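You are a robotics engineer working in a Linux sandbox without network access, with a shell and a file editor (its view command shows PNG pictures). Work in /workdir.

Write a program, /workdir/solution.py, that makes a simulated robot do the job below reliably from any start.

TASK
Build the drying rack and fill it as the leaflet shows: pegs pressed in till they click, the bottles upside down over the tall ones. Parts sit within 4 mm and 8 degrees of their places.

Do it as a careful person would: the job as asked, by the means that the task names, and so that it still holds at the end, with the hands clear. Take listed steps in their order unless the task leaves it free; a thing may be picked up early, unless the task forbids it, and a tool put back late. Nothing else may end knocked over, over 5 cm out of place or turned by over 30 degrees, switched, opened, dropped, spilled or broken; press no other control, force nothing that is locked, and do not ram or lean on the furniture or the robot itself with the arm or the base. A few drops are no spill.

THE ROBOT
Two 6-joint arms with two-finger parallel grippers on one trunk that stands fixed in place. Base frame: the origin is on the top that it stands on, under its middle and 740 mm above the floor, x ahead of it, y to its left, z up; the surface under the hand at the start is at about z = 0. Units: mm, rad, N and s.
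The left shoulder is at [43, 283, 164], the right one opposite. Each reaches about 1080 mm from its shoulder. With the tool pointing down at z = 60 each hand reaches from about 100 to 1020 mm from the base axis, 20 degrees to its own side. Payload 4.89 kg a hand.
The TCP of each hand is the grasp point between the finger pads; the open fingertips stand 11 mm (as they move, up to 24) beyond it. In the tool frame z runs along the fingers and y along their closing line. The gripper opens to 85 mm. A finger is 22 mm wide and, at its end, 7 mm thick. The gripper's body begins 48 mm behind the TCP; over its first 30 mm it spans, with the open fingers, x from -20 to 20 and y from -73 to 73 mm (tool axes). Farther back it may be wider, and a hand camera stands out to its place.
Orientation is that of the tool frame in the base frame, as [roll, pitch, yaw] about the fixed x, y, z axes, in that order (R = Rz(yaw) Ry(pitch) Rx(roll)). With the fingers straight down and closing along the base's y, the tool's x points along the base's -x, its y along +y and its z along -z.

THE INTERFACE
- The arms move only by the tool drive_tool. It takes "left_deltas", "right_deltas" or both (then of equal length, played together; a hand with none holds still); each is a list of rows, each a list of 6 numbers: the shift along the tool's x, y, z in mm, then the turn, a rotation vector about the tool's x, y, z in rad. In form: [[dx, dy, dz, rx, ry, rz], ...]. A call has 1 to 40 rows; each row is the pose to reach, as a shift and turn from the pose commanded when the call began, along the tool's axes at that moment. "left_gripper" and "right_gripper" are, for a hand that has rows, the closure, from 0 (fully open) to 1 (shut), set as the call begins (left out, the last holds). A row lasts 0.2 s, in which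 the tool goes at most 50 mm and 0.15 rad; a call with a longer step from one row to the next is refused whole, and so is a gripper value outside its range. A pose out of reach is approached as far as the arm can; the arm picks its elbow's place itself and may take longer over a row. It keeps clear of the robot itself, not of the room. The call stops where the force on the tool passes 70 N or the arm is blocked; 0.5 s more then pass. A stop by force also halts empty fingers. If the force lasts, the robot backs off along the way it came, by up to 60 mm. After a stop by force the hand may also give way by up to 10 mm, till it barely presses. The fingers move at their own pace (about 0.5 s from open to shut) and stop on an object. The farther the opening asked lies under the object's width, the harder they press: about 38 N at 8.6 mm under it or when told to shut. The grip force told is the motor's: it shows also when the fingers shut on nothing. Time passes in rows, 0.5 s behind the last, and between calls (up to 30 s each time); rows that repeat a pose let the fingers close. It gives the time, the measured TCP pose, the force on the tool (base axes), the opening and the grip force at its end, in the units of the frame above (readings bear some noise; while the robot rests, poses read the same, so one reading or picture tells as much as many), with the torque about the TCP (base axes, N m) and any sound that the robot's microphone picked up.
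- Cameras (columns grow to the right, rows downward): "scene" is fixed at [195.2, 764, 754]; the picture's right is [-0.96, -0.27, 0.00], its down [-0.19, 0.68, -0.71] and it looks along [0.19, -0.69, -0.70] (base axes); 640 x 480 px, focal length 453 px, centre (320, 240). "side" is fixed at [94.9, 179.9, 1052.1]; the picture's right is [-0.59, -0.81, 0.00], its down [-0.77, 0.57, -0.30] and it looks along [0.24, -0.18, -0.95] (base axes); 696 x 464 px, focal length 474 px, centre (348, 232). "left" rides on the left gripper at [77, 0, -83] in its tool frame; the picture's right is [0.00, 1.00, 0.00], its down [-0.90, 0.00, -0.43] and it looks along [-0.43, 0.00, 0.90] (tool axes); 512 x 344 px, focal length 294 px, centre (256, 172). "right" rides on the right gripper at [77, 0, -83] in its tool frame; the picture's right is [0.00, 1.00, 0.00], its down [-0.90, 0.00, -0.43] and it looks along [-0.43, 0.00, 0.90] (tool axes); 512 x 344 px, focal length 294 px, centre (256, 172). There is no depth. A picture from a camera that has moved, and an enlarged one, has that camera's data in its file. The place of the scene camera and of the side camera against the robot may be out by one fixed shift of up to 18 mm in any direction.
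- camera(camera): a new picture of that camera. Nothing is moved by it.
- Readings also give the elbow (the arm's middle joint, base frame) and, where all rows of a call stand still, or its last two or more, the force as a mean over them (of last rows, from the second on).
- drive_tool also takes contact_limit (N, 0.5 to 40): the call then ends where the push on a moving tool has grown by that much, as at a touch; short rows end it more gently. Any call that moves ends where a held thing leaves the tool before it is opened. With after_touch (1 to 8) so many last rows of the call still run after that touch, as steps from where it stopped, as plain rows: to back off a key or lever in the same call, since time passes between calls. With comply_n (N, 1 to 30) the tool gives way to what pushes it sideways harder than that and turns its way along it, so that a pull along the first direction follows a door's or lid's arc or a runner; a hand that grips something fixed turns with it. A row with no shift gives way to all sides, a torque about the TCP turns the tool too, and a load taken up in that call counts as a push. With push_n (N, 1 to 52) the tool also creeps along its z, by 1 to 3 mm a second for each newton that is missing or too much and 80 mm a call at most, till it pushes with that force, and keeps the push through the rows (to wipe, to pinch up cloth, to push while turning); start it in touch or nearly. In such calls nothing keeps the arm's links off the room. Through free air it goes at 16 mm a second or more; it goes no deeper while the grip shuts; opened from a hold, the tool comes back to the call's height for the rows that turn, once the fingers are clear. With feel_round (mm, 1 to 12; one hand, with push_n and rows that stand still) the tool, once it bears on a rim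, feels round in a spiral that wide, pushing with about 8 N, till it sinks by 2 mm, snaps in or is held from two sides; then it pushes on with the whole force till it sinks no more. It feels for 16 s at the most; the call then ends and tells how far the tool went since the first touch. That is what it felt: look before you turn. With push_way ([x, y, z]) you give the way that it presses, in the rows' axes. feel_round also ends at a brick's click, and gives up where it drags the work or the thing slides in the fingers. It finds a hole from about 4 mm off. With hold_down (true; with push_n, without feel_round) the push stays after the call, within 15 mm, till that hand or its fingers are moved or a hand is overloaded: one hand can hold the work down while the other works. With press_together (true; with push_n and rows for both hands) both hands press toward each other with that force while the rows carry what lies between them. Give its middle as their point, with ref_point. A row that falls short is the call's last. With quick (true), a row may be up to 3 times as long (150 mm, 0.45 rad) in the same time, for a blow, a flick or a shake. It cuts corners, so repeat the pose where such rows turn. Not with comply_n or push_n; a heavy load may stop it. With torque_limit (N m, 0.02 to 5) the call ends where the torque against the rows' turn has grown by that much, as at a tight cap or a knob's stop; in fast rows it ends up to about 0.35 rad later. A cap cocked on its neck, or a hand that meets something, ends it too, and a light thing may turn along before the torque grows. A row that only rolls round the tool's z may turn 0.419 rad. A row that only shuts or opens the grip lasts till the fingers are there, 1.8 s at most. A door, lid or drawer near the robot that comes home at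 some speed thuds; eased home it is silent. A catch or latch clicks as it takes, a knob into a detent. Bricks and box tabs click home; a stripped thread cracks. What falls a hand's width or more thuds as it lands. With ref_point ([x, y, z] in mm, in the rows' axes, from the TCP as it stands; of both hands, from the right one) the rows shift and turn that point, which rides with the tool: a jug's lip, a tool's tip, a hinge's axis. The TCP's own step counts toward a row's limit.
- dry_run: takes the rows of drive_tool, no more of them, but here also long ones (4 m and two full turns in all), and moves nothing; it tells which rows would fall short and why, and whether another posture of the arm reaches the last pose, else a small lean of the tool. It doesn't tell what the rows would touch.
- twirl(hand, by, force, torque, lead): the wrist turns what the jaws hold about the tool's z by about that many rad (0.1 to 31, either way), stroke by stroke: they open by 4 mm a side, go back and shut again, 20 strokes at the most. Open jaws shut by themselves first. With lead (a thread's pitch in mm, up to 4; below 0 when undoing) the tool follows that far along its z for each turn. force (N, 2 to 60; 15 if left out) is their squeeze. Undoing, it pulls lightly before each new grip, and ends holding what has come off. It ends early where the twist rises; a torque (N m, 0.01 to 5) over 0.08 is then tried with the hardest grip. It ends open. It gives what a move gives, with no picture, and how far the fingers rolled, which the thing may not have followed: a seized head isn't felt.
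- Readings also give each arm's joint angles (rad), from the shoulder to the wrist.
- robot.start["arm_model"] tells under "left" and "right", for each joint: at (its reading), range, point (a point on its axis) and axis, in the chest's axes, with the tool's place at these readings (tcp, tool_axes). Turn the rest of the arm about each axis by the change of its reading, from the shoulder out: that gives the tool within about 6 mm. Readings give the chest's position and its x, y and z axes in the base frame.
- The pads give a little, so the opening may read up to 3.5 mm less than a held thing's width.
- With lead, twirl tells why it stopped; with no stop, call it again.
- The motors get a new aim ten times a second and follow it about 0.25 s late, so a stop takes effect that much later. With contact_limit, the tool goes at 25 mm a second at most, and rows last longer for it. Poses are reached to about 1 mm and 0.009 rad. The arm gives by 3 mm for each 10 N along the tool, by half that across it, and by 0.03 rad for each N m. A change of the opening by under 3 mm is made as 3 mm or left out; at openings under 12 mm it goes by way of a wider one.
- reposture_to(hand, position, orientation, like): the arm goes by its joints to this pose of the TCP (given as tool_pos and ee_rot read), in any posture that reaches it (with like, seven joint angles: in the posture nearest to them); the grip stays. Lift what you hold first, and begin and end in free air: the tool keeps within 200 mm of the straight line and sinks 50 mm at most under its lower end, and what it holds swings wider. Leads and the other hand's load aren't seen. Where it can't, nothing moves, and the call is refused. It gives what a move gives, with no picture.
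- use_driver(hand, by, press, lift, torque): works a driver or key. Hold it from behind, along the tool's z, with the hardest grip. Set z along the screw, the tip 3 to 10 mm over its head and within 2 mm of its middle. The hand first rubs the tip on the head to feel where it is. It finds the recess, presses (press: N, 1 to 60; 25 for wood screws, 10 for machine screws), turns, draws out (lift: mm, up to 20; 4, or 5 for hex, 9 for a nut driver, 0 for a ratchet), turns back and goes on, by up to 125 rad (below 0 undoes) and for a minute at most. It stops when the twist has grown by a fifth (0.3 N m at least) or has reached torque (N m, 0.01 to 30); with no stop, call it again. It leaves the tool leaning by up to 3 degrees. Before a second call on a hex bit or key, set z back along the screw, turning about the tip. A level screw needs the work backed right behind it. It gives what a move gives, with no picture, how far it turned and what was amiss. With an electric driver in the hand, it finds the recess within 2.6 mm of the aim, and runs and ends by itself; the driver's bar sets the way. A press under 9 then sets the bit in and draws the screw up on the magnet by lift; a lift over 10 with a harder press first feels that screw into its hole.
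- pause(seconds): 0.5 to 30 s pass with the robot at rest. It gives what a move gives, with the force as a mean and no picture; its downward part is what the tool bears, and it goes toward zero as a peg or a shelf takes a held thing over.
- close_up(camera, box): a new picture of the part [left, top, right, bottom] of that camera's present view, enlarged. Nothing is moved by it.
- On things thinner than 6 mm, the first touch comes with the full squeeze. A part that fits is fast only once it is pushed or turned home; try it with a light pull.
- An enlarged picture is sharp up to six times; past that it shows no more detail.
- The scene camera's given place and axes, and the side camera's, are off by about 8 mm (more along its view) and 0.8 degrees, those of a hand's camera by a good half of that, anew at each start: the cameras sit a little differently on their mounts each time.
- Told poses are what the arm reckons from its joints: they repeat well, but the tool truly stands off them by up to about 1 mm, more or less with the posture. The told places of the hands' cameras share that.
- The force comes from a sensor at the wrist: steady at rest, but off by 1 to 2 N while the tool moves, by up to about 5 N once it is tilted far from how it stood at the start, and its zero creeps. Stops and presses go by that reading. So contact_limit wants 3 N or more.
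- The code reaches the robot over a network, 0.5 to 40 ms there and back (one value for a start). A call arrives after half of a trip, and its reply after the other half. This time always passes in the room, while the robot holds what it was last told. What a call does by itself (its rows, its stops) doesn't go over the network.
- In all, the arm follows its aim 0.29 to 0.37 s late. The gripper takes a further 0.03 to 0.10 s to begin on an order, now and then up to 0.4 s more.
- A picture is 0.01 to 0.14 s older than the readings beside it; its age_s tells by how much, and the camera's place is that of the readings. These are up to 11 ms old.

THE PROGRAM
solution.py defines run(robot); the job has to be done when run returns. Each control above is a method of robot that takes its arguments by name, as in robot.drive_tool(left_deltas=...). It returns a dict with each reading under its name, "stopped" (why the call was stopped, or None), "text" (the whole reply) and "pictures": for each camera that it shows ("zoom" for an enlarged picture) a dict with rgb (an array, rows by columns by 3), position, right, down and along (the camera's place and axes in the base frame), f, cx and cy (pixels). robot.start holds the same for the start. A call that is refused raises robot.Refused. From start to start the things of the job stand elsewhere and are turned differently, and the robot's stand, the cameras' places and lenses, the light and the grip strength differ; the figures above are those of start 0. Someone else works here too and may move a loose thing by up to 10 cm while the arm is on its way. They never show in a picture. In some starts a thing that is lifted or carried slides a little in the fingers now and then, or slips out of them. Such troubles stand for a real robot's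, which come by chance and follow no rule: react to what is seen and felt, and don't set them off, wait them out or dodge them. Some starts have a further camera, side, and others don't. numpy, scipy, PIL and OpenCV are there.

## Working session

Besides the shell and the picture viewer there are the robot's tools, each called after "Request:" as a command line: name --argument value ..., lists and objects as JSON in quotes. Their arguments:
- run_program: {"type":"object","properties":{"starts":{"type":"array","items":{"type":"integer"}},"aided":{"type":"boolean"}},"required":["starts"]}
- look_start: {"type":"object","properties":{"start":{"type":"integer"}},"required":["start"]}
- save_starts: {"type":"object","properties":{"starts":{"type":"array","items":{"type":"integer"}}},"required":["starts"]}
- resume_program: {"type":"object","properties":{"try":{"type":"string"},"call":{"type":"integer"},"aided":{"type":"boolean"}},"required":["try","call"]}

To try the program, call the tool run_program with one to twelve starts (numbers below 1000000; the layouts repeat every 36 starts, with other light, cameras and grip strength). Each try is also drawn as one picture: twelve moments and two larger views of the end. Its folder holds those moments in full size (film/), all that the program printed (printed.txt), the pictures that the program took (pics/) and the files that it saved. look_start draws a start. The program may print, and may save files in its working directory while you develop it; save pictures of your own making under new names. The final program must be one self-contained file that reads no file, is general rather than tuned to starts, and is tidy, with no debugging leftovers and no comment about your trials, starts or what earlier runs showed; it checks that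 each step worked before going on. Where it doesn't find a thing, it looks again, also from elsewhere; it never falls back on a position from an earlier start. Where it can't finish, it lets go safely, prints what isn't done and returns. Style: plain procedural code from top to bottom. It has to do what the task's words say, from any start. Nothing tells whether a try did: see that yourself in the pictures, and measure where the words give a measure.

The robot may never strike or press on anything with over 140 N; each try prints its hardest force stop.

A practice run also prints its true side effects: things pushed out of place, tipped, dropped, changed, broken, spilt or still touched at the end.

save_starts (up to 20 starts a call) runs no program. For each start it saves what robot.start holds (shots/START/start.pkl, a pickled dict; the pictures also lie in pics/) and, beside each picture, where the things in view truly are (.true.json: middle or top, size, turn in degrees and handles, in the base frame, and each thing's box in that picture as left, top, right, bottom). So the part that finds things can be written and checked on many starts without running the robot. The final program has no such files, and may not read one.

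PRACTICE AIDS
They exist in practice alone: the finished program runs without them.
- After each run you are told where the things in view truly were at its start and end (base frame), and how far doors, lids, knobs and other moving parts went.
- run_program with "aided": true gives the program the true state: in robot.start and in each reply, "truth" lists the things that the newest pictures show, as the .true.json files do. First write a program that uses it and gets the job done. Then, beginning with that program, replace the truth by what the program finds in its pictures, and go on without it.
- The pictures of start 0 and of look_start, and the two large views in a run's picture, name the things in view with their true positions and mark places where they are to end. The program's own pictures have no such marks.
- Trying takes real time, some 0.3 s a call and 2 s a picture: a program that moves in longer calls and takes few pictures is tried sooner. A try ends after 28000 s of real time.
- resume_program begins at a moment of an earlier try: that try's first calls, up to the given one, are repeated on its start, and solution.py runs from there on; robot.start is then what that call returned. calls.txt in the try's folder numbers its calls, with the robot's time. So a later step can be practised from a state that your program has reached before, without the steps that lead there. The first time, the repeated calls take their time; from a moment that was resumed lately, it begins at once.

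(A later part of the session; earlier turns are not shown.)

```bash
cd /workdir && cat dev/p6_handling.py
```

```text
# ---------------------------------------------------------------- looking round

def look_at(hand, thing):
    if thing["kind"] == "deck":
        return wide_view(hand)
    return near_view(hand, corners(part_solids(thing)[0]))


def unlike(views):
    """A dislike for camera poses that are turned like those of these views."""
    def dislike(lenses):
        turns = [np.linalg.norm(steps(view["mount"], lenses)[1], axis=1) for view in views]
        return 8 * np.maximum(1.6 - np.min(turns, 0), 0) if views else 0
    return dislike


def look_round():
    """Scan one part of the table after another, beginning where a part was last lost."""
    spots, lost, job["lost"] = SEARCH_SPOTS, job["lost"], None
    if lost is not None:
        spots = [lost[:2]] + sorted(spots, key=lambda spot: np.linalg.norm(spot - lost[:2]))
    for tilt, (x, y) in itertools.product((0, 35, 55), spots):
        for hand in HANDS if y > 0 else HANDS[::-1]:
            if look_from(hand, (x, y, 0), 430, tilt):
                scan(wide_view(hand))
                yield
                break


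def survey(least, kinds):
    """Look round till the place of every part of these kinds is known."""
    needed = collections.Counter(kind for kind, _ in STEPS if kind in kinds)
    for count, _ in zip(range(1, 2 * len(SEARCH_SPOTS)), look_round()):
        things = job["things"] + [load for load in job["load"].values() if load]
        if count >= least and not needed - collections.Counter(thing["kind"] for thing in things):
            break


def look_closely(hand, thing):
    """Look at a loose part from the side, and make sure which way round it is."""
    axis = thing["pose"][:3, 2]
    if look_from(hand, place_of(thing), 230, 35, lambda lenses: 6 * np.abs(lenses[:, :3, 2] @ axis)):
        scan(wide_view(hand))
    if thing["kind"] == "holder" and look_from(hand, place_of(thing), 230, 45,
                                               lambda lenses: -12 * np.abs(lenses[:, :3, 2] @ axis)):
        scan(wide_view(hand))
    if thing["views"]:
        thing.update(right_way_round(thing, thing["views"]))


def find_workplace():
    """Find the tray with both cameras, and from it the board, the furniture and the leaflet."""
    job["fixtures"] = [box(np.eye(4), spans) for spans in UNEXPLORED]
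    views, trays = [], []
    for hand in HANDS:
        for y in (150, 0, -150, 350, -350):
            view = look_from(hand, (330, -mirror(hand)[1] * y, 0), 500, 0) and wide_view(hand)
            tray = view and find_tray(view)
            if tray:
                balance_colours(view, tray)
                views.append(view)
                trays.append(tray["pose"])
                break
    if not trays:
        raise Trouble("the tray was not found")
    set_fixtures(frame(np.mean(trays, 0)[:3, 3], Z, np.mean(trays, 0)[:3, 0]))
    job.update(things=[{"kind": "tray", "pose": job["board"]}], overview=views)
    find_leaflet([])
    for view in views:
        scan(view)


def reconcile(views, decks, is_in_tray):
    """Correct a camera so that the decks found in its views become one.

    The joints of the arm may read a little off, which must not be put down to the camera. Gives the pose of the
    deck, the offsets of the joints, and by how many mm the worst view is still out.
    """
    hand, joints, start = views[0]["hand"], np.array([view["posture"] for view in views]), decks[0]["pose"]
    mounts = np.linalg.inv(forward(hand, joints)[0]) @ [view["mount"] for view in views]
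    pixels, scales = zip(*[project(view, apply(deck["pose"], DECK_MARKS)) for view, deck in zip(views, decks)])
    doubts = np.array([(5, 5, 5, 0.03, 0.03, 0.03), (30, 30, 10, 0.05, 0.05, 1), (JOINT_DOUBT,) * 6])
    if is_in_tray:
        start, doubts[1, 2:5] = frame(np.r_[start[:2, 3], DECK_LEVEL], Z, start[:3, 0]), (0.05, 0.0003, 0.0003)

    def misfit(shares):
        lens, deck, offsets = shares.reshape(3, 6) * doubts
        job["correction"][hand] = turn(lens[3:], lens[:3])
        marks = apply(start @ turn(deck[3:], deck[:3]), DECK_MARKS)
        lenses = forward(hand, joints + offsets)[0] @ mounts
        shown = np.array([project(dict(view, mount=mount), marks)[0] for view, mount in zip(views, lenses)])
        return (shown - pixels) * np.array(scales)[..., None]

    best = least_squares(lambda shares: np.r_[misfit(shares).ravel(), 0.4 * shares], np.zeros(18)).x
    _, deck, offsets = best.reshape(3, 6) * doubts
    return start @ turn(deck[3:], deck[:3]), offsets, np.sqrt((misfit(best) ** 2).mean((1, 2))).max()


def calibrate(hand):
    """Learn from views of the deck from all round how a camera sits on its mount, and any marked offsets of joints."""
    deck, views, decks, before = known("deck")[0], [], [], job["correction"][hand]
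    job["offsets"][hand] = np.zeros(6)
    for distance, tilt in ((250, 0), (250, 30), (250, 30), (380, 0), (280, 30)) * 2:
        view = look_from(hand, place_of(deck), distance, tilt, unlike(views)) and wide_view(hand)
        sighted = view and find_deck(view, place_of(deck)[2])
        if sighted:
            views.append(view)
            decks.append(fit(sighted, [view], (2, 1.2, 1.2), (30, 30, 30, 0.2)))
        if len(views) == 5:
            pose, offsets, misfit = reconcile(views, decks, "seat" in deck)
            if misfit < 0.7:
                deck["pose"], job["offsets"][hand] = pose, offsets * (np.abs(offsets).max() > 2 * JOINT_DOUBT)
                job["calibrated"].add(hand)
                return
            job["correction"][hand], views, decks = before, views[1:], decks[1:]
    if "views" in deck:
        forget(deck)
    raise Trouble(f"the {hand} camera could not be calibrated")


def measure_tray(hand):
    tray = known("tray")[0]
    for distance in (300, 350, 400):
        if look_from(hand, place_of(tray), distance, 0):
            view = wide_view(hand)
            rough = find_tray(view) or tray
            found = fit(dict(rough, pose=shifted(rough["pose"], -place_of(rough) * Z)), [view],
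                        (12, 8, 5, 3, 2, 1.2), (30, 30, 0.1, 0.001))
            if is_clear(found):
                tray.update(found)
                set_fixtures(tray["pose"])
                return


# ---------------------------------------------------------------- handling

def carried_over(pose, old, new):
    """A pose that goes along with a part from its old pose to its new one, but not with a spin of a round part."""
    ends = [thing["pose"] for thing in (old, new)]
    if new["kind"] != "deck":
        ends[1] = frame(ends[1][:3, 3], ends[1][:3, 2], ends[0][:3, 0])
    return ends[1] @ np.linalg.inv(ends[0]) @ pose


def agrees(one, other, mm, degrees):
    """Whether two poses of a part are that near to each other."""
    shift, rotation = steps(one["pose"], other["pose"])
    tilt = angle(one["pose"][:3, 2], other["pose"][:3, 2])
    turned = np.degrees(np.linalg.norm(rotation)) if one["kind"] == "deck" else tilt
    return np.linalg.norm(shift) < mm and turned < degrees


def is_gripped(hand, kind, grip):
    """Whether the fingers hold a part. The soft seal is told by its spring alone, as its width gives."""
    if kind == "seal" and width_in(kind, grip) == WIDTH[kind]:
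        return job["now"][hand + "_grip_force"] > 0.7 and gap(hand) < WIDTH[kind] + 3
    return -4.5 < gap(hand) - width_in(kind, grip) < 3


def close_on(hand, pose, kind, grip):
    """Shut the fingers if they have reached their pose; tells whether they hold the part."""
    if np.linalg.norm((tool(hand) - pose)[:3, 3]) > 3:
        return False
    drive(hand, [tool(hand)] * 5, max(width_in(kind, grip) - SQUEEZE[kind], 0))
    return is_gripped(hand, kind, grip)


def in_grip(hand, thing):
    """The pose of a part in the frame of the tool, where the pads have brought it into the middle between them."""
    grip = np.linalg.inv(tool(hand)) @ thing["pose"]
    if thing["kind"] == "deck":
        return grip
    return frame(grip[:3, 3] * (1, 0, 1), grip[:3, 2] * ((0, 1, 0) if abs(grip[1, 2]) > 0.7 else (1, 0, 1)))


def note_grip(hand, thing):
    job["load"][hand] = {"kind": thing["kind"], "grip": in_grip(hand, thing)}


def lose(thing, why):
    """Give up what is known of the place of a part."""
    forget(thing)
    job["lost"] = place_of(thing)
    raise Trouble(f"the {thing['kind']} {why}")


def check_hold(hand):
    part = held(hand)
    if not is_gripped(hand, part["kind"], job["load"][hand]["grip"]):
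        job["load"][hand] = None
        job["fallen"].add(part["kind"])
        lose(part, f"has slipped out of the {hand} hand")


def find_in_hand(hand, views):
    """The part that a hand holds, wherever it may have slid between the pads; or None."""
    expected, pivot = held(hand), tool(hand) @ turn(0 * Z, 12 * Z)
    best = fit(expected, views, (6, 4, 3, 2, 1.2, 1.2), (10, 10, 10, 0.2))
    for swing, slide in itertools.product((0, -0.3, 0.3, -0.6, 0.6), (0, 10, 20)):
        if best["match"] > 0.65:
            break
        pose = shifted(pivot @ turn(swing * Y) @ np.linalg.inv(pivot) @ expected["pose"], -slide * Z)
        found = fit(dict(expected, pose=pose), views, (8, 6, 4, 3, 2, 1.2, 1.2), (10, 10, 10, 0.2))
        best = found if found["match"] > best["match"] + 0.03 else best
    return best if best["match"] > 0.45 else None


def check_grip(hand, closely=False):
    """Make sure that a part has not slid in the fingers. If in doubt, the other hand looks at it from the side."""
    check_hold(hand)
    expected, watcher = held(hand), OTHER[hand]
    if expected["kind"] == "seal":
        return
    views = [look_at(hand, expected)]
    found = fit(expected, views, (4, 2, 1.2, 1.2), (2, 2, 2, 0.05))
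    if expected["kind"] != "deck":
        mm, degrees = (1.3, 1.5) if expected["kind"] in TIGHT else (2, 3)
        if not closely and found["match"] > 0.55 and agrees(expected, found, mm, degrees):
            return
        across = tool(hand)[:3, 1]
        if look_from(watcher, place_of(expected), 220, 65, lambda lenses: -8 * np.abs(lenses[:, :3, 2] @ across)):
            views.append(near_view(watcher, corners(part_solids(expected)[0]), 30))
    found = find_in_hand(hand, views)
    if found is None:
        lay_aside(hand)
        raise Trouble(f"it is not clear how the {expected['kind']} lies in the {hand} hand")
    note_grip(hand, found)
    if not agrees(expected, held(hand), 2.5, 3):
        raise Trouble(f"the {expected['kind']} has slid in the {hand} hand")


def in_the_way(kind, target):
    """The loose parts of a kind that lie where one of them is to go."""
    solids, balls = part_solids({"kind": kind, "pose": target}), part_balls({"kind": kind})
    return [part for part in loose(kind) if (distances(apply(part["pose"], balls[:, :3]), solids) < balls[:, 3]).any()]


def neighbours(point):
    """The loose parts round a point, the nearest first."""
    def distance(part):
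        return np.linalg.norm(place_of(part) - point)

    return sorted((part for part in loose() if 0 < distance(part) < 170), key=distance)


def way_to_remove(parts):
    """The first of some loose parts that can be taken away, and the way to do that; or None."""
    ways = ((part, plan(part, None)) for part in parts)
    return next((entry for entry in ways if entry[1] is not None), None)


def way_to_clear(thing, target):
    """The same for the loose parts that keep the hands from this one."""
    kept, others = job["things"], neighbours(place_of(thing))
    for count, other in enumerate(others, 1):
        forget(other)
        if plan(thing, target) is not None:
            job["things"] = kept
            return way_to_remove(others[:count][::-1])
    job["things"] = kept
    return None


def choose(kind, target):
    """A loose part of a kind, or else one that is in its way, and how to take it. The table is searched if need be."""
    for count, _ in enumerate(itertools.chain([None], look_round())):
        parts, last_resort = in_the_way(kind, target) or loose(kind), None
        for thing in sorted(parts, key=lambda thing: np.linalg.norm(place_of(thing) - target[:3, 3])):
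            settle(thing)
            way = plan(thing, target)
            if way is not None and way["use"] != "lay aside":
                return thing, way
            last_resort = last_resort or way and (thing, way)
        for thing in parts if count else ():
            last_resort = last_resort or way_to_clear(thing, target)
        if sum(way["use"] == "lay aside" for way in job["tried"]) > 2:
            crowd = [part for part in neighbours(target[:3, 3]) if part["kind"] != kind]
            last_resort = way_to_remove(crowd) or last_resort
        if last_resort:
            return last_resort
        job["tried"] = []
        job["fallen"].add(kind)
        for thing in parts:
            forget(thing)
            job["lost"] = place_of(thing)
    raise Impasse(f"no {kind} was found that can be taken")


def choose_with_care(kind, seat):
    """The same, after the hand that is to take the part has had a close look at it."""
    thing, way = choose(kind, place_for(kind, seat))
    for _ in range(4):
        seen, hand = thing, way["hand"]
        if hand not in job["calibrated"]:
            calibrate(hand)
        if kind == "deck":
            measure_tray(hand)
        look_closely(hand, thing)
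        if not any(part is seen for part in loose()):
            lose(seen, "is no longer where it was")
        thing, way = choose(kind, place_for(kind, seat))
        if thing is seen and way["hand"] == hand:
            break
    return thing, way


def take(needed, seat):
    """Pick up the part that is needed next."""
    thing, way = choose_with_care(needed, seat)
    kind, hand, pose, planned = thing["kind"], way["hand"], way["pose"], dict(thing)
    views, before = [view for view in thing["views"] if view["hand"] == hand][-2:], {id(part) for part in loose()}
    job["tried"].append(way)
    way["blame"] = 1
    travel(hand, way["joints"][-1], way["opening"], way["parked"])
    scan(wide_view(hand))
    new = [solid for part in loose() if id(part) not in before for solid in part_solids(part)]
    if leeway(hand, way["joints"], way["opening"], new)[:, 0].min() < 0:
        raise Trouble(f"something is in the way to the {kind}")
    for is_near in (False, True):
        path = lead_in(pose, way["rise"])
        halfway = np.argmax(np.linalg.norm((path - pose)[:, :3, 3], axis=1) > 45)
        if is_near:
            creep(hand, path[:halfway - 1:-1])
        views.append(look_at(hand, thing))
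        if fit(thing, views[-1:], (4, 2, 1.5), (4, 4, 3, 0.1))["match"] < 0.5:
            lose(thing, "is no longer where it was")
        thing.update(fit(thing, views, (3, 2, 1.2, 1.2)), views=views[-2:])
        pose = carried_over(way["pose"], planned, thing)
    if kind in TIGHT[1:]:
        thing.update(right_way_round(thing, views))
    if not agrees(planned, thing, 4, 8):
        way["blame"] = 0.4
        raise Trouble(f"the {kind} lies otherwise than it seemed")
< truncated lines 336-357 >
...cted)])
    if found is None or not agrees(expected, found, 4, 5):
        check_grip(giver, closely=True)
        raise Trouble(f"the {kind} was not clearly seen in the {giver} hand")
    found["pose"] = frame(place_of(found), (tool(giver) @ in_grip(giver, found))[:3, 2])
    pose = carried_over(tool(giver) @ meeting["relative"], expected, found)
    align(taker, shifted(pose, -55 * pose[:3, 2]))
    creep(taker, [pose])
    check_hold(giver)
    if not close_on(taker, pose, kind, meeting["grip"]):
        set_gap(taker, meeting["opening"])
        move(taker, [shifted(pose, -70 * pose[:3, 2])])
        raise Trouble(f"the {taker} hand has missed the {kind}")
    note_grip(taker, found)
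    job["load"][giver] = None
    set_gap(giver, meeting["opening"])
    move(giver, [shifted(tool(giver), -70 * tool(giver)[:3, 2])])
    check_hold(taker)


def let_go(hand, opening):
    """Open the fingers and draw them away."""
    kind, job["load"][hand] = job["load"][hand]["kind"], None
    set_gap(hand, opening)
    path = lead_in(tool(hand), LEAD_IN[kind])
    creep(hand, path[1:-3], 15)
    move(hand, path[-3:])


def lay_aside(hand):
    """Put a part down on a free spot, from where it can be taken afresh."""
    part = held(hand)
    way = way_to_lay_aside(hand, part["kind"], job["load"][hand]["grip"])
    if way is None:
        raise Trouble(f"there is no room to put the {part['kind']} down")
    travel(hand, way["joints"][-1], None, way["parked"])
    creep(hand, list(lead_in(way["pose"], 40)[::-1]) + [shifted(way["pose"], -3 * Z)], 4)
    check_hold(hand)
    job["lost"] = place_of(held(hand))
    let_go(hand, way["opening"])


# ---------------------------------------------------------------- putting parts in

def place_for(kind, seat):
    """The pose of a part in the finished rack."""
    if kind == "deck":
        return shifted(known("tray")[0]["pose"], DECK_LEVEL * Z)
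    return known("deck")[0]["pose"] @ frame((*seat, LENGTH[kind] / 2 + 3 * (kind == "brush")))


def is_placed(kind, seat):
    return any(thing.get("seat") == seat for thing in known(kind))


def follow_deck():
    """The parts that are in their places go along with the deck."""
    for part in job["things"]:
        if "seat" in part and part["kind"] != "deck":
            part["pose"] = place_for(part["kind"], part["seat"])


def note_placed(kind, seat):
    pose = place_for(kind, seat)
    for thing in in_the_way(kind, pose):
        forget(thing)
    job["things"].append({"kind": kind, "pose": pose, "seat": seat})
    job.update(tried=[], balks=0)
    follow_deck()


def refit_deck(view):
    """The deck has a little play in the tray. It may also have been lifted out."""
    deck = known("deck")[0]
    level = fit(deck, [view], (5, 3, 2, 1.2), (3, 3, 0.1, 0.001))
    shifts = np.r_[0 * ROUND[:1], 14 * ROUND[::4]] if level["match"] < 0.4 else [0 * Z]
    free = max((fit(dict(deck, pose=shifted(deck["pose"], by)), [view], (12, 10, 8, 5, 3, 2, 1.2), (20, 20, 8, 0.1))
                for by in shifts), key=lambda thing: thing["match"])
    has_moved = is_clear(free) and free["match"] > level["match"] + 0.15 and not agrees(level, free, 3, 1.5)
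    if has_moved or level["match"] > 0.5 and level["in sight"] > 0.15:
        deck.update(free if has_moved else level)
        follow_deck()
    if has_moved:
        del deck["seat"]
        deck["views"] = [view]
        raise Trouble("the deck has come out of the tray")


def is_seated(kind, seat, view):
    """Whether a part shows upright in its place."""
    if kind == "deck":
        deck = {"kind": kind, "pose": place_for(kind, seat)}
        found = fit(deck, [view], (6, 4, 2, 1.2, 1.2), (4, 4, 0.1, 0.001))
        return found["match"] > 0.62 and found["in sight"] > 0.25 and agrees(deck, found, 8, 3)
    refit_deck(view)
    part = {"kind": kind, "pose": place_for(kind, seat)}
    found = fit(part, [view], (4, 2, 1.2, 1.2), (4, 4, 0.3, 0.005))
    if kind == "holder" and not is_placed("brush", seat) and mouth_end(found, view) < 0:
        return False
    return found["match"] > 0.5 and found["in sight"] > 0.25 and agrees(part, found, 3, 3)


def press(hand, force, over=None, **options):
    """Push the tool straight down with a force. The arm gives way outward under it, unless it is kept over a point."""
    pose, outward = tool(hand), turn(posture(hand)[0] * Z)[:3, 0] * mirror(hand)[:3]
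    drift = DRIFT * (force - force_on(hand)[2]) * outward
    offset = np.zeros(3) if over is None else (over - pose[:3, 3] - drift) * (1, 1, 0)
    rows = [shifted(pose, min(row / 3, 1) * offset) for row in range(1, 7)]
    drive(hand, rows, push_n=force, push_way=(-pose[2, :3]).tolist(), **options)


def press_home(hand, over):
    """Press ever harder till there is a click or the fingers slide down the peg, and then ease off."""
    lowest, deck = tool(hand)[2, 3] - DETENT - 5, part_solids(known("deck")[0])
    for force in (17, 24, 31, 38, 45, 52):
        if not job["clicked"] and tool(hand)[2, 3] > lowest and finger_room(tool(hand)[None], gap(hand), deck)[0] > 1:
            press(hand, force, over)
    for force in (14, 3):
        press(hand, force, over)


def press_on_top(hand, peg):
    """Right a peg that stands loose in its socket, and press it home with the tips of the shut fingers."""
    half, views = LENGTH[peg["kind"]] / 2, [look_at(hand, peg)]
    if look_from(hand, place_of(peg), 230, 35, unlike(views)):
        views.append(look_at(hand, peg))
    foot = shifted(peg["pose"], (DETENT - half) * Z)
    poses = foot @ turn(np.r_[0 * ROUND[:1], 0.25 * ROUND[::4]]) @ frame(half * Z)
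    fits = [fit(dict(peg, pose=pose), views, (6, 4, 3, 2, 1.2), (4, 4, 1, 0.2)) for pose in poses]
    found = max(fits, key=lambda thing: thing["match"])
    top, home = apply(found["pose"], [half * Z])[0], place_of(peg) + half * Z
    for heading in sorted(ROUND, key=lambda heading: -heading @ tool(hand)[:3, 0]) if found["match"] > 0.4 else ():
        path = lead_in(frame(top + fingertip(0) * Z, -Z, heading), 25)
        way = reaches(hand, path, 0.0, room_solids())
        if way is not None:
            set_gap(hand, 0)
            travel(hand, way[0][-1], None, way[1])
            align(hand, path[-4])
            if not creep(hand, [shifted(path[0], -(DETENT + 3) * Z)]):
                press(hand, 5)
                press(hand, 5, home)
                press_home(hand, home)
            move(hand, lead_in(tool(hand), 25)[-4:])
            break


def sticks(hand):
    """Whether the deck rises with a peg that is drawn up a little, as it does once the stud is in its hole."""
    pose, decks = tool(hand), known("deck")
    for rise in (0, 5):
        creep(hand, [shifted(pose, rise * Z)], 15)
        decks.append(fit(decks[-1], [wide_view(hand)], (8, 5, 3, 2, 1.2, 1.2), (10, 10, 10, 0.1)))
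    creep(hand, [pose])
    foot = np.r_[place_of(held(hand))[:2], DECK_LEVEL]
    return apply(decks[2]["pose"] @ np.linalg.inv(decks[1]["pose"]), [foot])[0, 2] > DECK_LEVEL + 2.2


def has_sunk(hand, level):
    """Whether the tool, with its part still in the fingers, has come down to a level."""
    check_hold(hand)
    return tool(hand)[2, 3] < level


def nudge(hand, level, unloaded):
    """Press lightly till the tool has sunk to a level; gives the point that it was last kept over.

    A part that bears on the rim of its hole is pushed toward the middle, and the tool goes along with that.
    """
    over = tool(hand)[:3, 3]
    for force in (10, 10, 14):
        press(hand, force, over)
        if has_sunk(hand, level):
            break
        over = over + np.clip(0.5 * (force_on(hand) - unloaded), -1, 1)
    return over


def push_in(hand, pose):
    """Press a peg into its socket, which the tool has reached at this pose; tells whether the stud has entered."""
    job["clicked"], unloaded = False, force_on(hand)
    creep(hand, [shifted(pose, -4 * Z)])
    touch = tool(hand)[:3, 3]
    level = max(pose[2, 3] + STUD_ENTERED, touch[2] - 1)
    over = nudge(hand, level, unloaded)
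    if not has_sunk(hand, level):
        press(hand, 10, feel_round=2)
        press(hand, 3)
        over = tool(hand)[:3, 3]
        press(hand, 20, over)
        press(hand, 3, over)
    is_beside = tool(hand)[2, 3] < pose[2, 3] + 1 or np.linalg.norm((over - touch)[:2]) > 7
    if not job["clicked"] and (is_beside or not has_sunk(hand, level)) and not sticks(hand):
        return False
    press_home(hand, over)
    return True


def lower(hand, pose):
    """Lower a part into its place, which the tool has reached at this pose; tells whether it has gone in."""
    kind, unloaded = job["load"][hand]["kind"], force_on(hand)
    level = pose[2, 3] + SEATED[kind]
    creep(hand, [shifted(pose, -4 * Z)])
    if kind in TIGHT and not has_sunk(hand, level):
        press(hand, 3, nudge(hand, level, unloaded))
        if not has_sunk(hand, level):
            press(hand, 10, feel_round=4)
            press(hand, 3, pose[:3, 3])
    return has_sunk(hand, level)


def put(hand, seat, way):
    """Bring the part that a hand holds to its place, let it go, and make sure that it sits there."""
    kind = job["load"][hand]["kind"]
    travel(hand, way["joints"][-1], None, way["parked"])
    check_grip(hand, closely=job["balks"] > 0)
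    if kind != "deck":
        refit_deck(wide_view(hand))
    part = {"kind": kind, "pose": place_for(kind, seat), "seat": seat}
    pose = carried_over(way["pose"], {"pose": way["pose"] @ job["load"][hand]["grip"]}, part)
    path = lead_in(pose, LEAD_IN[kind])
    move(hand, path[:-5:-1])
    align(hand, path[-4])
    if not (push_in if "peg" in kind else lower)(hand, pose):
        job["balks"] += 1
        move(hand, lead_in(tool(hand), LEAD_IN[kind])[-4:])
        lose(part, "does not go into its place")
    let_go(hand, way["opening"])
    if "peg" in kind:
        for _ in range(2):
            if not job["clicked"]:
                press_on_top(hand, part)
        is_done = job["clicked"]
    else:
        is_done = (is_seated(kind, seat, wide_view(hand))
                   or look_from(hand, place_of(part), 260, 30) and is_seated(kind, seat, wide_view(hand)))
    if not is_done:
        job["fallen"].add(kind)
        lose(part, "does not sit as it should")
    note_placed(kind, seat)


# ---------------------------------------------------------------- the job

def withdraw():
    """After a trouble, bring the hands up and take note of a part that has slipped out."""
    for hand in HANDS:
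        if job["load"][hand] is not None:
            check_hold(hand)
    for hand in HANDS:
        if tool(hand)[2, 3] < 110:
            creep(hand, lead_in(tool(hand), 40)[1:], 15)


def advance(kind, seat):
    """Do the next thing that brings a part of a kind nearer to its seat."""
    if job["lost"] is not None:
        survey(1, [kind])
    hand = next((hand for hand in HANDS if job["load"][hand] is not None), None)
    target = place_for(kind, seat)
    if job["balks"] > 3:
        return inspect() if hand is None else lay_aside(hand)
    if hand is None:
        has_fallen_in = "peg" not in kind and in_the_way(kind, target) and all(
            look_from(watcher, target[:3, 3], 260, 20) and is_seated(kind, seat, wide_view(watcher))
            for watcher in sorted(job["calibrated"] or HANDS))
        return note_placed(kind, seat) if has_fallen_in else take(kind, seat)
    load = job["load"][hand]
    if load["kind"] != kind or in_the_way(kind, target) or width_in(kind, load["grip"]) != WIDTH[kind]:
        return lay_aside(hand)
    if angle(load["grip"][:3, 2], -Z) < MOST_PITCH[kind] + 5:
        way = next(ways_to_put(hand, kind, load["grip"], target), None)
        if way is not None:
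            return put(hand, seat, way)
    meeting = None if kind in RINGS + ("deck",) else way_to_hand_over(hand, kind, load["grip"], target)
    return lay_aside(hand) if meeting is None else hand_over(hand, meeting)


def attempt(step, *arguments):
    """Try a step; tells whether it went without trouble. Data that cannot be worked out count as trouble too."""
    try:
        if job["troubled"]:
            withdraw()
        job["troubled"] = False
        step(*arguments)
    except (Trouble, job["robot"].Refused, ValueError, LookupError, cv2.error) as trouble:
        print(f"Trouble: {trouble}.")
        job["troubled"] = True
    return not job["troubled"]


def persist(step, *arguments):
    if not any(attempt(step, *arguments) for _ in range(4)):
        raise Impasse("a step has failed again and again")


def undone(steps_to_do=STEPS):
    return [step for step in steps_to_do if not is_placed(*step)]


def install(steps_to_do):
    """Work on the first step that is not done, till all are."""
    tries = collections.Counter()
    while undone(steps_to_do):
        step = undone(steps_to_do)[0]
        tries[step] += 1
        if tries[step] > 24:
            raise Impasse(f"the {step[0]} could not be put in")
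        attempt(advance, *step)


def inspect():
    """Look at the rack from several sides. A part that shows in its place in none of the views counts as lost."""
    doubtful = [part for part in job["things"] if "seat" in part and part["kind"] not in TIGHT[:3]]
    views, job["balks"] = [], 0
    for hand in HANDS * 3:
        if doubtful and look_from(hand, place_of(known("deck")[0]) + 30 * Z, 300, 30, unlike(views)):
            views.append(wide_view(hand))
            doubtful = [part for part in doubtful if not is_seated(part["kind"], part["seat"], views[-1])]
    for part in doubtful:
        forget(part)
        job["lost"] = place_of(part)


def clear_hands():
    """Put down what is still held, and park the arms."""
    for hand in HANDS:
        if job["load"][hand] is not None:
            lay_aside(hand)
    for hand in HANDS:
        travel(hand, PARKED[0])


def build():
    persist(find_workplace)
    install(STEPS[:1])
    for hand in HANDS:
        persist(calibrate, hand)
    find_leaflet(job["overview"])
    persist(survey, 8, SEATS)
    for _ in range(3):
        install(STEPS)
        persist(inspect)
        if not undone():
            break


def run(robot):
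    job.clear()
    job.update(robot=robot, now=robot.start, load=dict.fromkeys(HANDS), random=np.random.default_rng(0))
    job.update(things=[], fixtures=[], lost=None, fallen=set(), tried=[], balks=0, clicked=False, troubled=False)
    job.update(calibrated=set(), offsets=dict.fromkeys(HANDS, np.zeros(6)), correction=dict.fromkeys(HANDS, np.eye(4)))
    job.update(balance=dict.fromkeys(HANDS, np.ones(3)))
    job.update(focal={hand: robot.start["pictures"][hand]["f"] for hand in HANDS})
    try:
        build()
    except Impasse as impasse:
        print(f"Stopping: {impasse}.")
    if not any(attempt(clear_hands) for _ in range(4)):
        print("Not done: the hands are not clear.")
    print(f"Not in place: {', '.join(kind for kind, _ in undone())}." if undone() else "The rack is built and filled.")
```

```bash
cd /workdir && sed -n 140,175p runs/040_start28/calls.txt | cut -c1-260; grep -n "^   #1[4-9][0-9]" runs/040_start28/log.txt | cut -c1-300 | head -20
```

```text
140 123.8 s close_up
141 123.8 s close_up
142 127.5 s drive_tool
143 127.5 s close_up
144 127.6 s close_up
145 127.6 s close_up
146 127.7 s close_up
147 130.2 s drive_tool
148 130.2 s close_up
149 130.3 s close_up
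150 130.3 s close_up
151 130.4 s close_up
152 136.2 s drive_tool
153 136.3 s close_up
154 136.3 s close_up
155 136.4 s close_up
156 136.4 s close_up
157 143.0 s drive_tool
158 146.5 s drive_tool
159 148.5 s drive_tool
160 151.2 s drive_tool
161 152.1 s drive_tool
162 155.2 s drive_tool
163 156.1 s drive_tool
164 157.0 s drive_tool
165 161.4 s drive_tool
166 162.3 s drive_tool
167 165.0 s drive_tool
168 165.9 s drive_tool
169 168.9 s drive_tool
170 169.8 s drive_tool
171 170.7 s drive_tool
172 175.2 s drive_tool
173 176.1 s drive_tool
174 178.8 s drive_tool
175 179.6 s drive_tool
43:   #157 right {'right_gripper': 0.0} pos [ 152.3 -346.4  665.6] F [-1.8  3.   3. ] gap 85.2 grip 0.0 | right hand out of reach, approached as far as the arm can: row 23 (row 23: the arm would meet the robot's body; short by 10.0 mm and 0.035 rad)
44:   #159 right {'right_gripper': 0.0} pos [ 199.  -123.9  539.2] F [-1.7  1.5  2.8] gap 85.2 grip 0.1 | right hand out of reach, approached as far as the arm can: row 7 (row 7: joint 2 at its end (1 is at the shoulder); short by 34.0 mm and 0.105 rad)
45:   #161 right {'right_gripper': 0.0} pos [ 199.8 -123.   538. ] F [-1.8  2.   2.5] gap 85.2 grip 0.1 | right hand out of reach, approached as far as the arm can: row 1 (row 1: joint 2 at its end (1 is at the shoulder); short by 42.0 mm and 0.122 rad)
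46:   #163 right {'right_gripper': 0.0} pos [ 200.8 -122.5  536.9] F [-2.2  1.5  2.4] gap 85.2 grip 0.1 | right hand out of reach, approached as far as the arm can: row 1 (row 1: joint 2 at its end (1 is at the shoulder); short by 42.0 mm and 0.122 rad)
47:   #164 right {'right_gripper': 0.0} pos [ 207.3 -115.1  535.2] F [-2.2  1.4  2.4] gap 85.2 grip 0.1 | right hand out of reach, approached as far as the arm can: row 1 (row 1: joint 2 at its end (1 is at the shoulder); short by 23.0 mm and 0.087 rad)
48:   #166 right {'right_gripper': 0.0} pos [ 211.3 -111.5  534.2] F [-1.9  1.4  2.9] gap 85.2 grip 0.0 | right hand out of reach, approached as far as the arm can: row 1 (row 1: joint 2 at its end (1 is at the shoulder); short by 30.0 mm and 0.105 rad)
49:   #168 right {'right_gripper': 0.0} pos [ 213.6 -109.4  532.9] F [-2.4  1.5  2.6] gap 85.2 grip 0.1 | right hand out of reach, approached as far as the arm can: row 1 (row 1: joint 2 at its end (1 is at the shoulder); short by 31.0 mm and 0.122 rad)
50:   #170 right {'right_gripper': 0.0} pos [ 216.2 -107.1  531.9] F [-2.3  1.4  2.3] gap 85.2 grip 0.0 | right hand out of reach, approached as far as the arm can: row 1 (row 1: joint 2 at its end (1 is at the shoulder); short by 30.0 mm and 0.122 rad)
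51:   #171 right {'right_gripper': 0.0} pos [ 218.1 -105.6  530.7] F [-2.2  1.4  2.6] gap 85.2 grip 0.0 | right hand out of reach, approached as far as the arm can: row 1 (row 1: joint 2 at its end (1 is at the shoulder); short by 35.0 mm and 0.122 rad)
52:   #173 right {'right_gripper': 0.0} pos [ 220.4 -104.7  529. ] F [-2.3  1.1  2.5] gap 85.2 grip 0.1 | right hand out of reach, approached as far as the arm can: row 1 (row 1: joint 2 at its end (1 is at the shoulder); short by 36.0 mm and 0.122 rad)
53:   #175 right {'right_gripper': 0.0} pos [ 222.5 -103.7  527.5] F [-2.5  1.4  2.5] gap 85.2 grip 0.0 | right hand out of reach, approached as far as the arm can: row 1 (row 1: joint 2 at its end (1 is at the shoulder); short by 36.0 mm and 0.122 rad)
54:   #177 right {'right_gripper': 0.0} pos [ 224.3 -103.3  526.7] F [-2.8  1.6  2.7] gap 85.2 grip 0.1 | right hand out of reach, approached as far as the arm can: row 1 (row 1: joint 2 at its end (1 is at the shoulder); short by 40.0 mm and 0.122 rad)
55:   #178 right {'right_gripper': 0.0} pos [ 225.5 -103.   525.7] F [-2.8  1.5  2.4] gap 85.2 grip 0.0 | right hand out of reach, approached as far as the arm can: row 1 (row 1: joint 2 at its end (1 is at the shoulder); short by 43.0 mm and 0.122 rad)
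56:   #180 right {'right_gripper': 0.0} pos [ 227.  -102.4  524.4] F [-2.8  1.7  2.9] gap 85.2 grip 0.0 | right hand out of reach, approached as far as the arm can: row 1 (row 1: joint 2 at its end (1 is at the shoulder); short by 43.0 mm and 0.122 rad)
57:   #182 right {'right_gripper': 0.0} pos [ 227.4 -101.2  523.3] F [-2.3  1.1  2.5] gap 85.2 grip 0.1 | right hand out of reach, approached as far as the arm can: row 1 (row 1: joint 2 at its end (1 is at the shoulder); short by 43.0 mm and 0.122 rad)
58:   #184 right {'right_gripper': 0.0} pos [ 228.6 -101.   522.5] F [-2.3  1.5  2.8] gap 85.2 grip 0.0 | right hand out of reach, approached as far as the arm can: row 1 (row 1: joint 2 at its end (1 is at the shoulder); short by 43.0 mm and 0.122 rad)
59:   #185 right {'right_gripper': 0.0} pos [ 230.2 -100.3  521.7] F [-2.5  1.9  2.7] gap 85.2 grip 0.0 | right hand out of reach, approached as far as the arm can: row 1 (row 1: joint 2 at its end (1 is at the shoulder); short by 42.0 mm and 0.122 rad)
60:   #187 right {'right_gripper': 0.0} pos [231.5 -99.9 520.3] F [-2.3  1.5  2.6] gap 85.2 grip 0.1 | right hand out of reach, approached as far as the arm can: row 1 (row 1: joint 2 at its end (1 is at the shoulder); short by 42.0 mm and 0.122 rad)
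61:   #189 right {'right_gripper': 0.0} pos [233.2 -99.7 519. ] F [-2.3  1.4  2.5] gap 85.2 grip 0.0 | right hand out of reach, approached as far as the arm can: row 1 (row 1: joint 2 at its end (1 is at the shoulder); short by 42.0 mm and 0.122 rad)
62:   #191 right {'right_gripper': 0.0} pos [234.6 -99.6 517.8] F [-2.2  1.4  2.5] gap 85.2 grip 0.0 | right hand out of reach, approached as far as the arm can: row 1 (row 1: joint 2 at its end (1 is at the shoulder); short by 42.0 mm and 0.122 rad)
```

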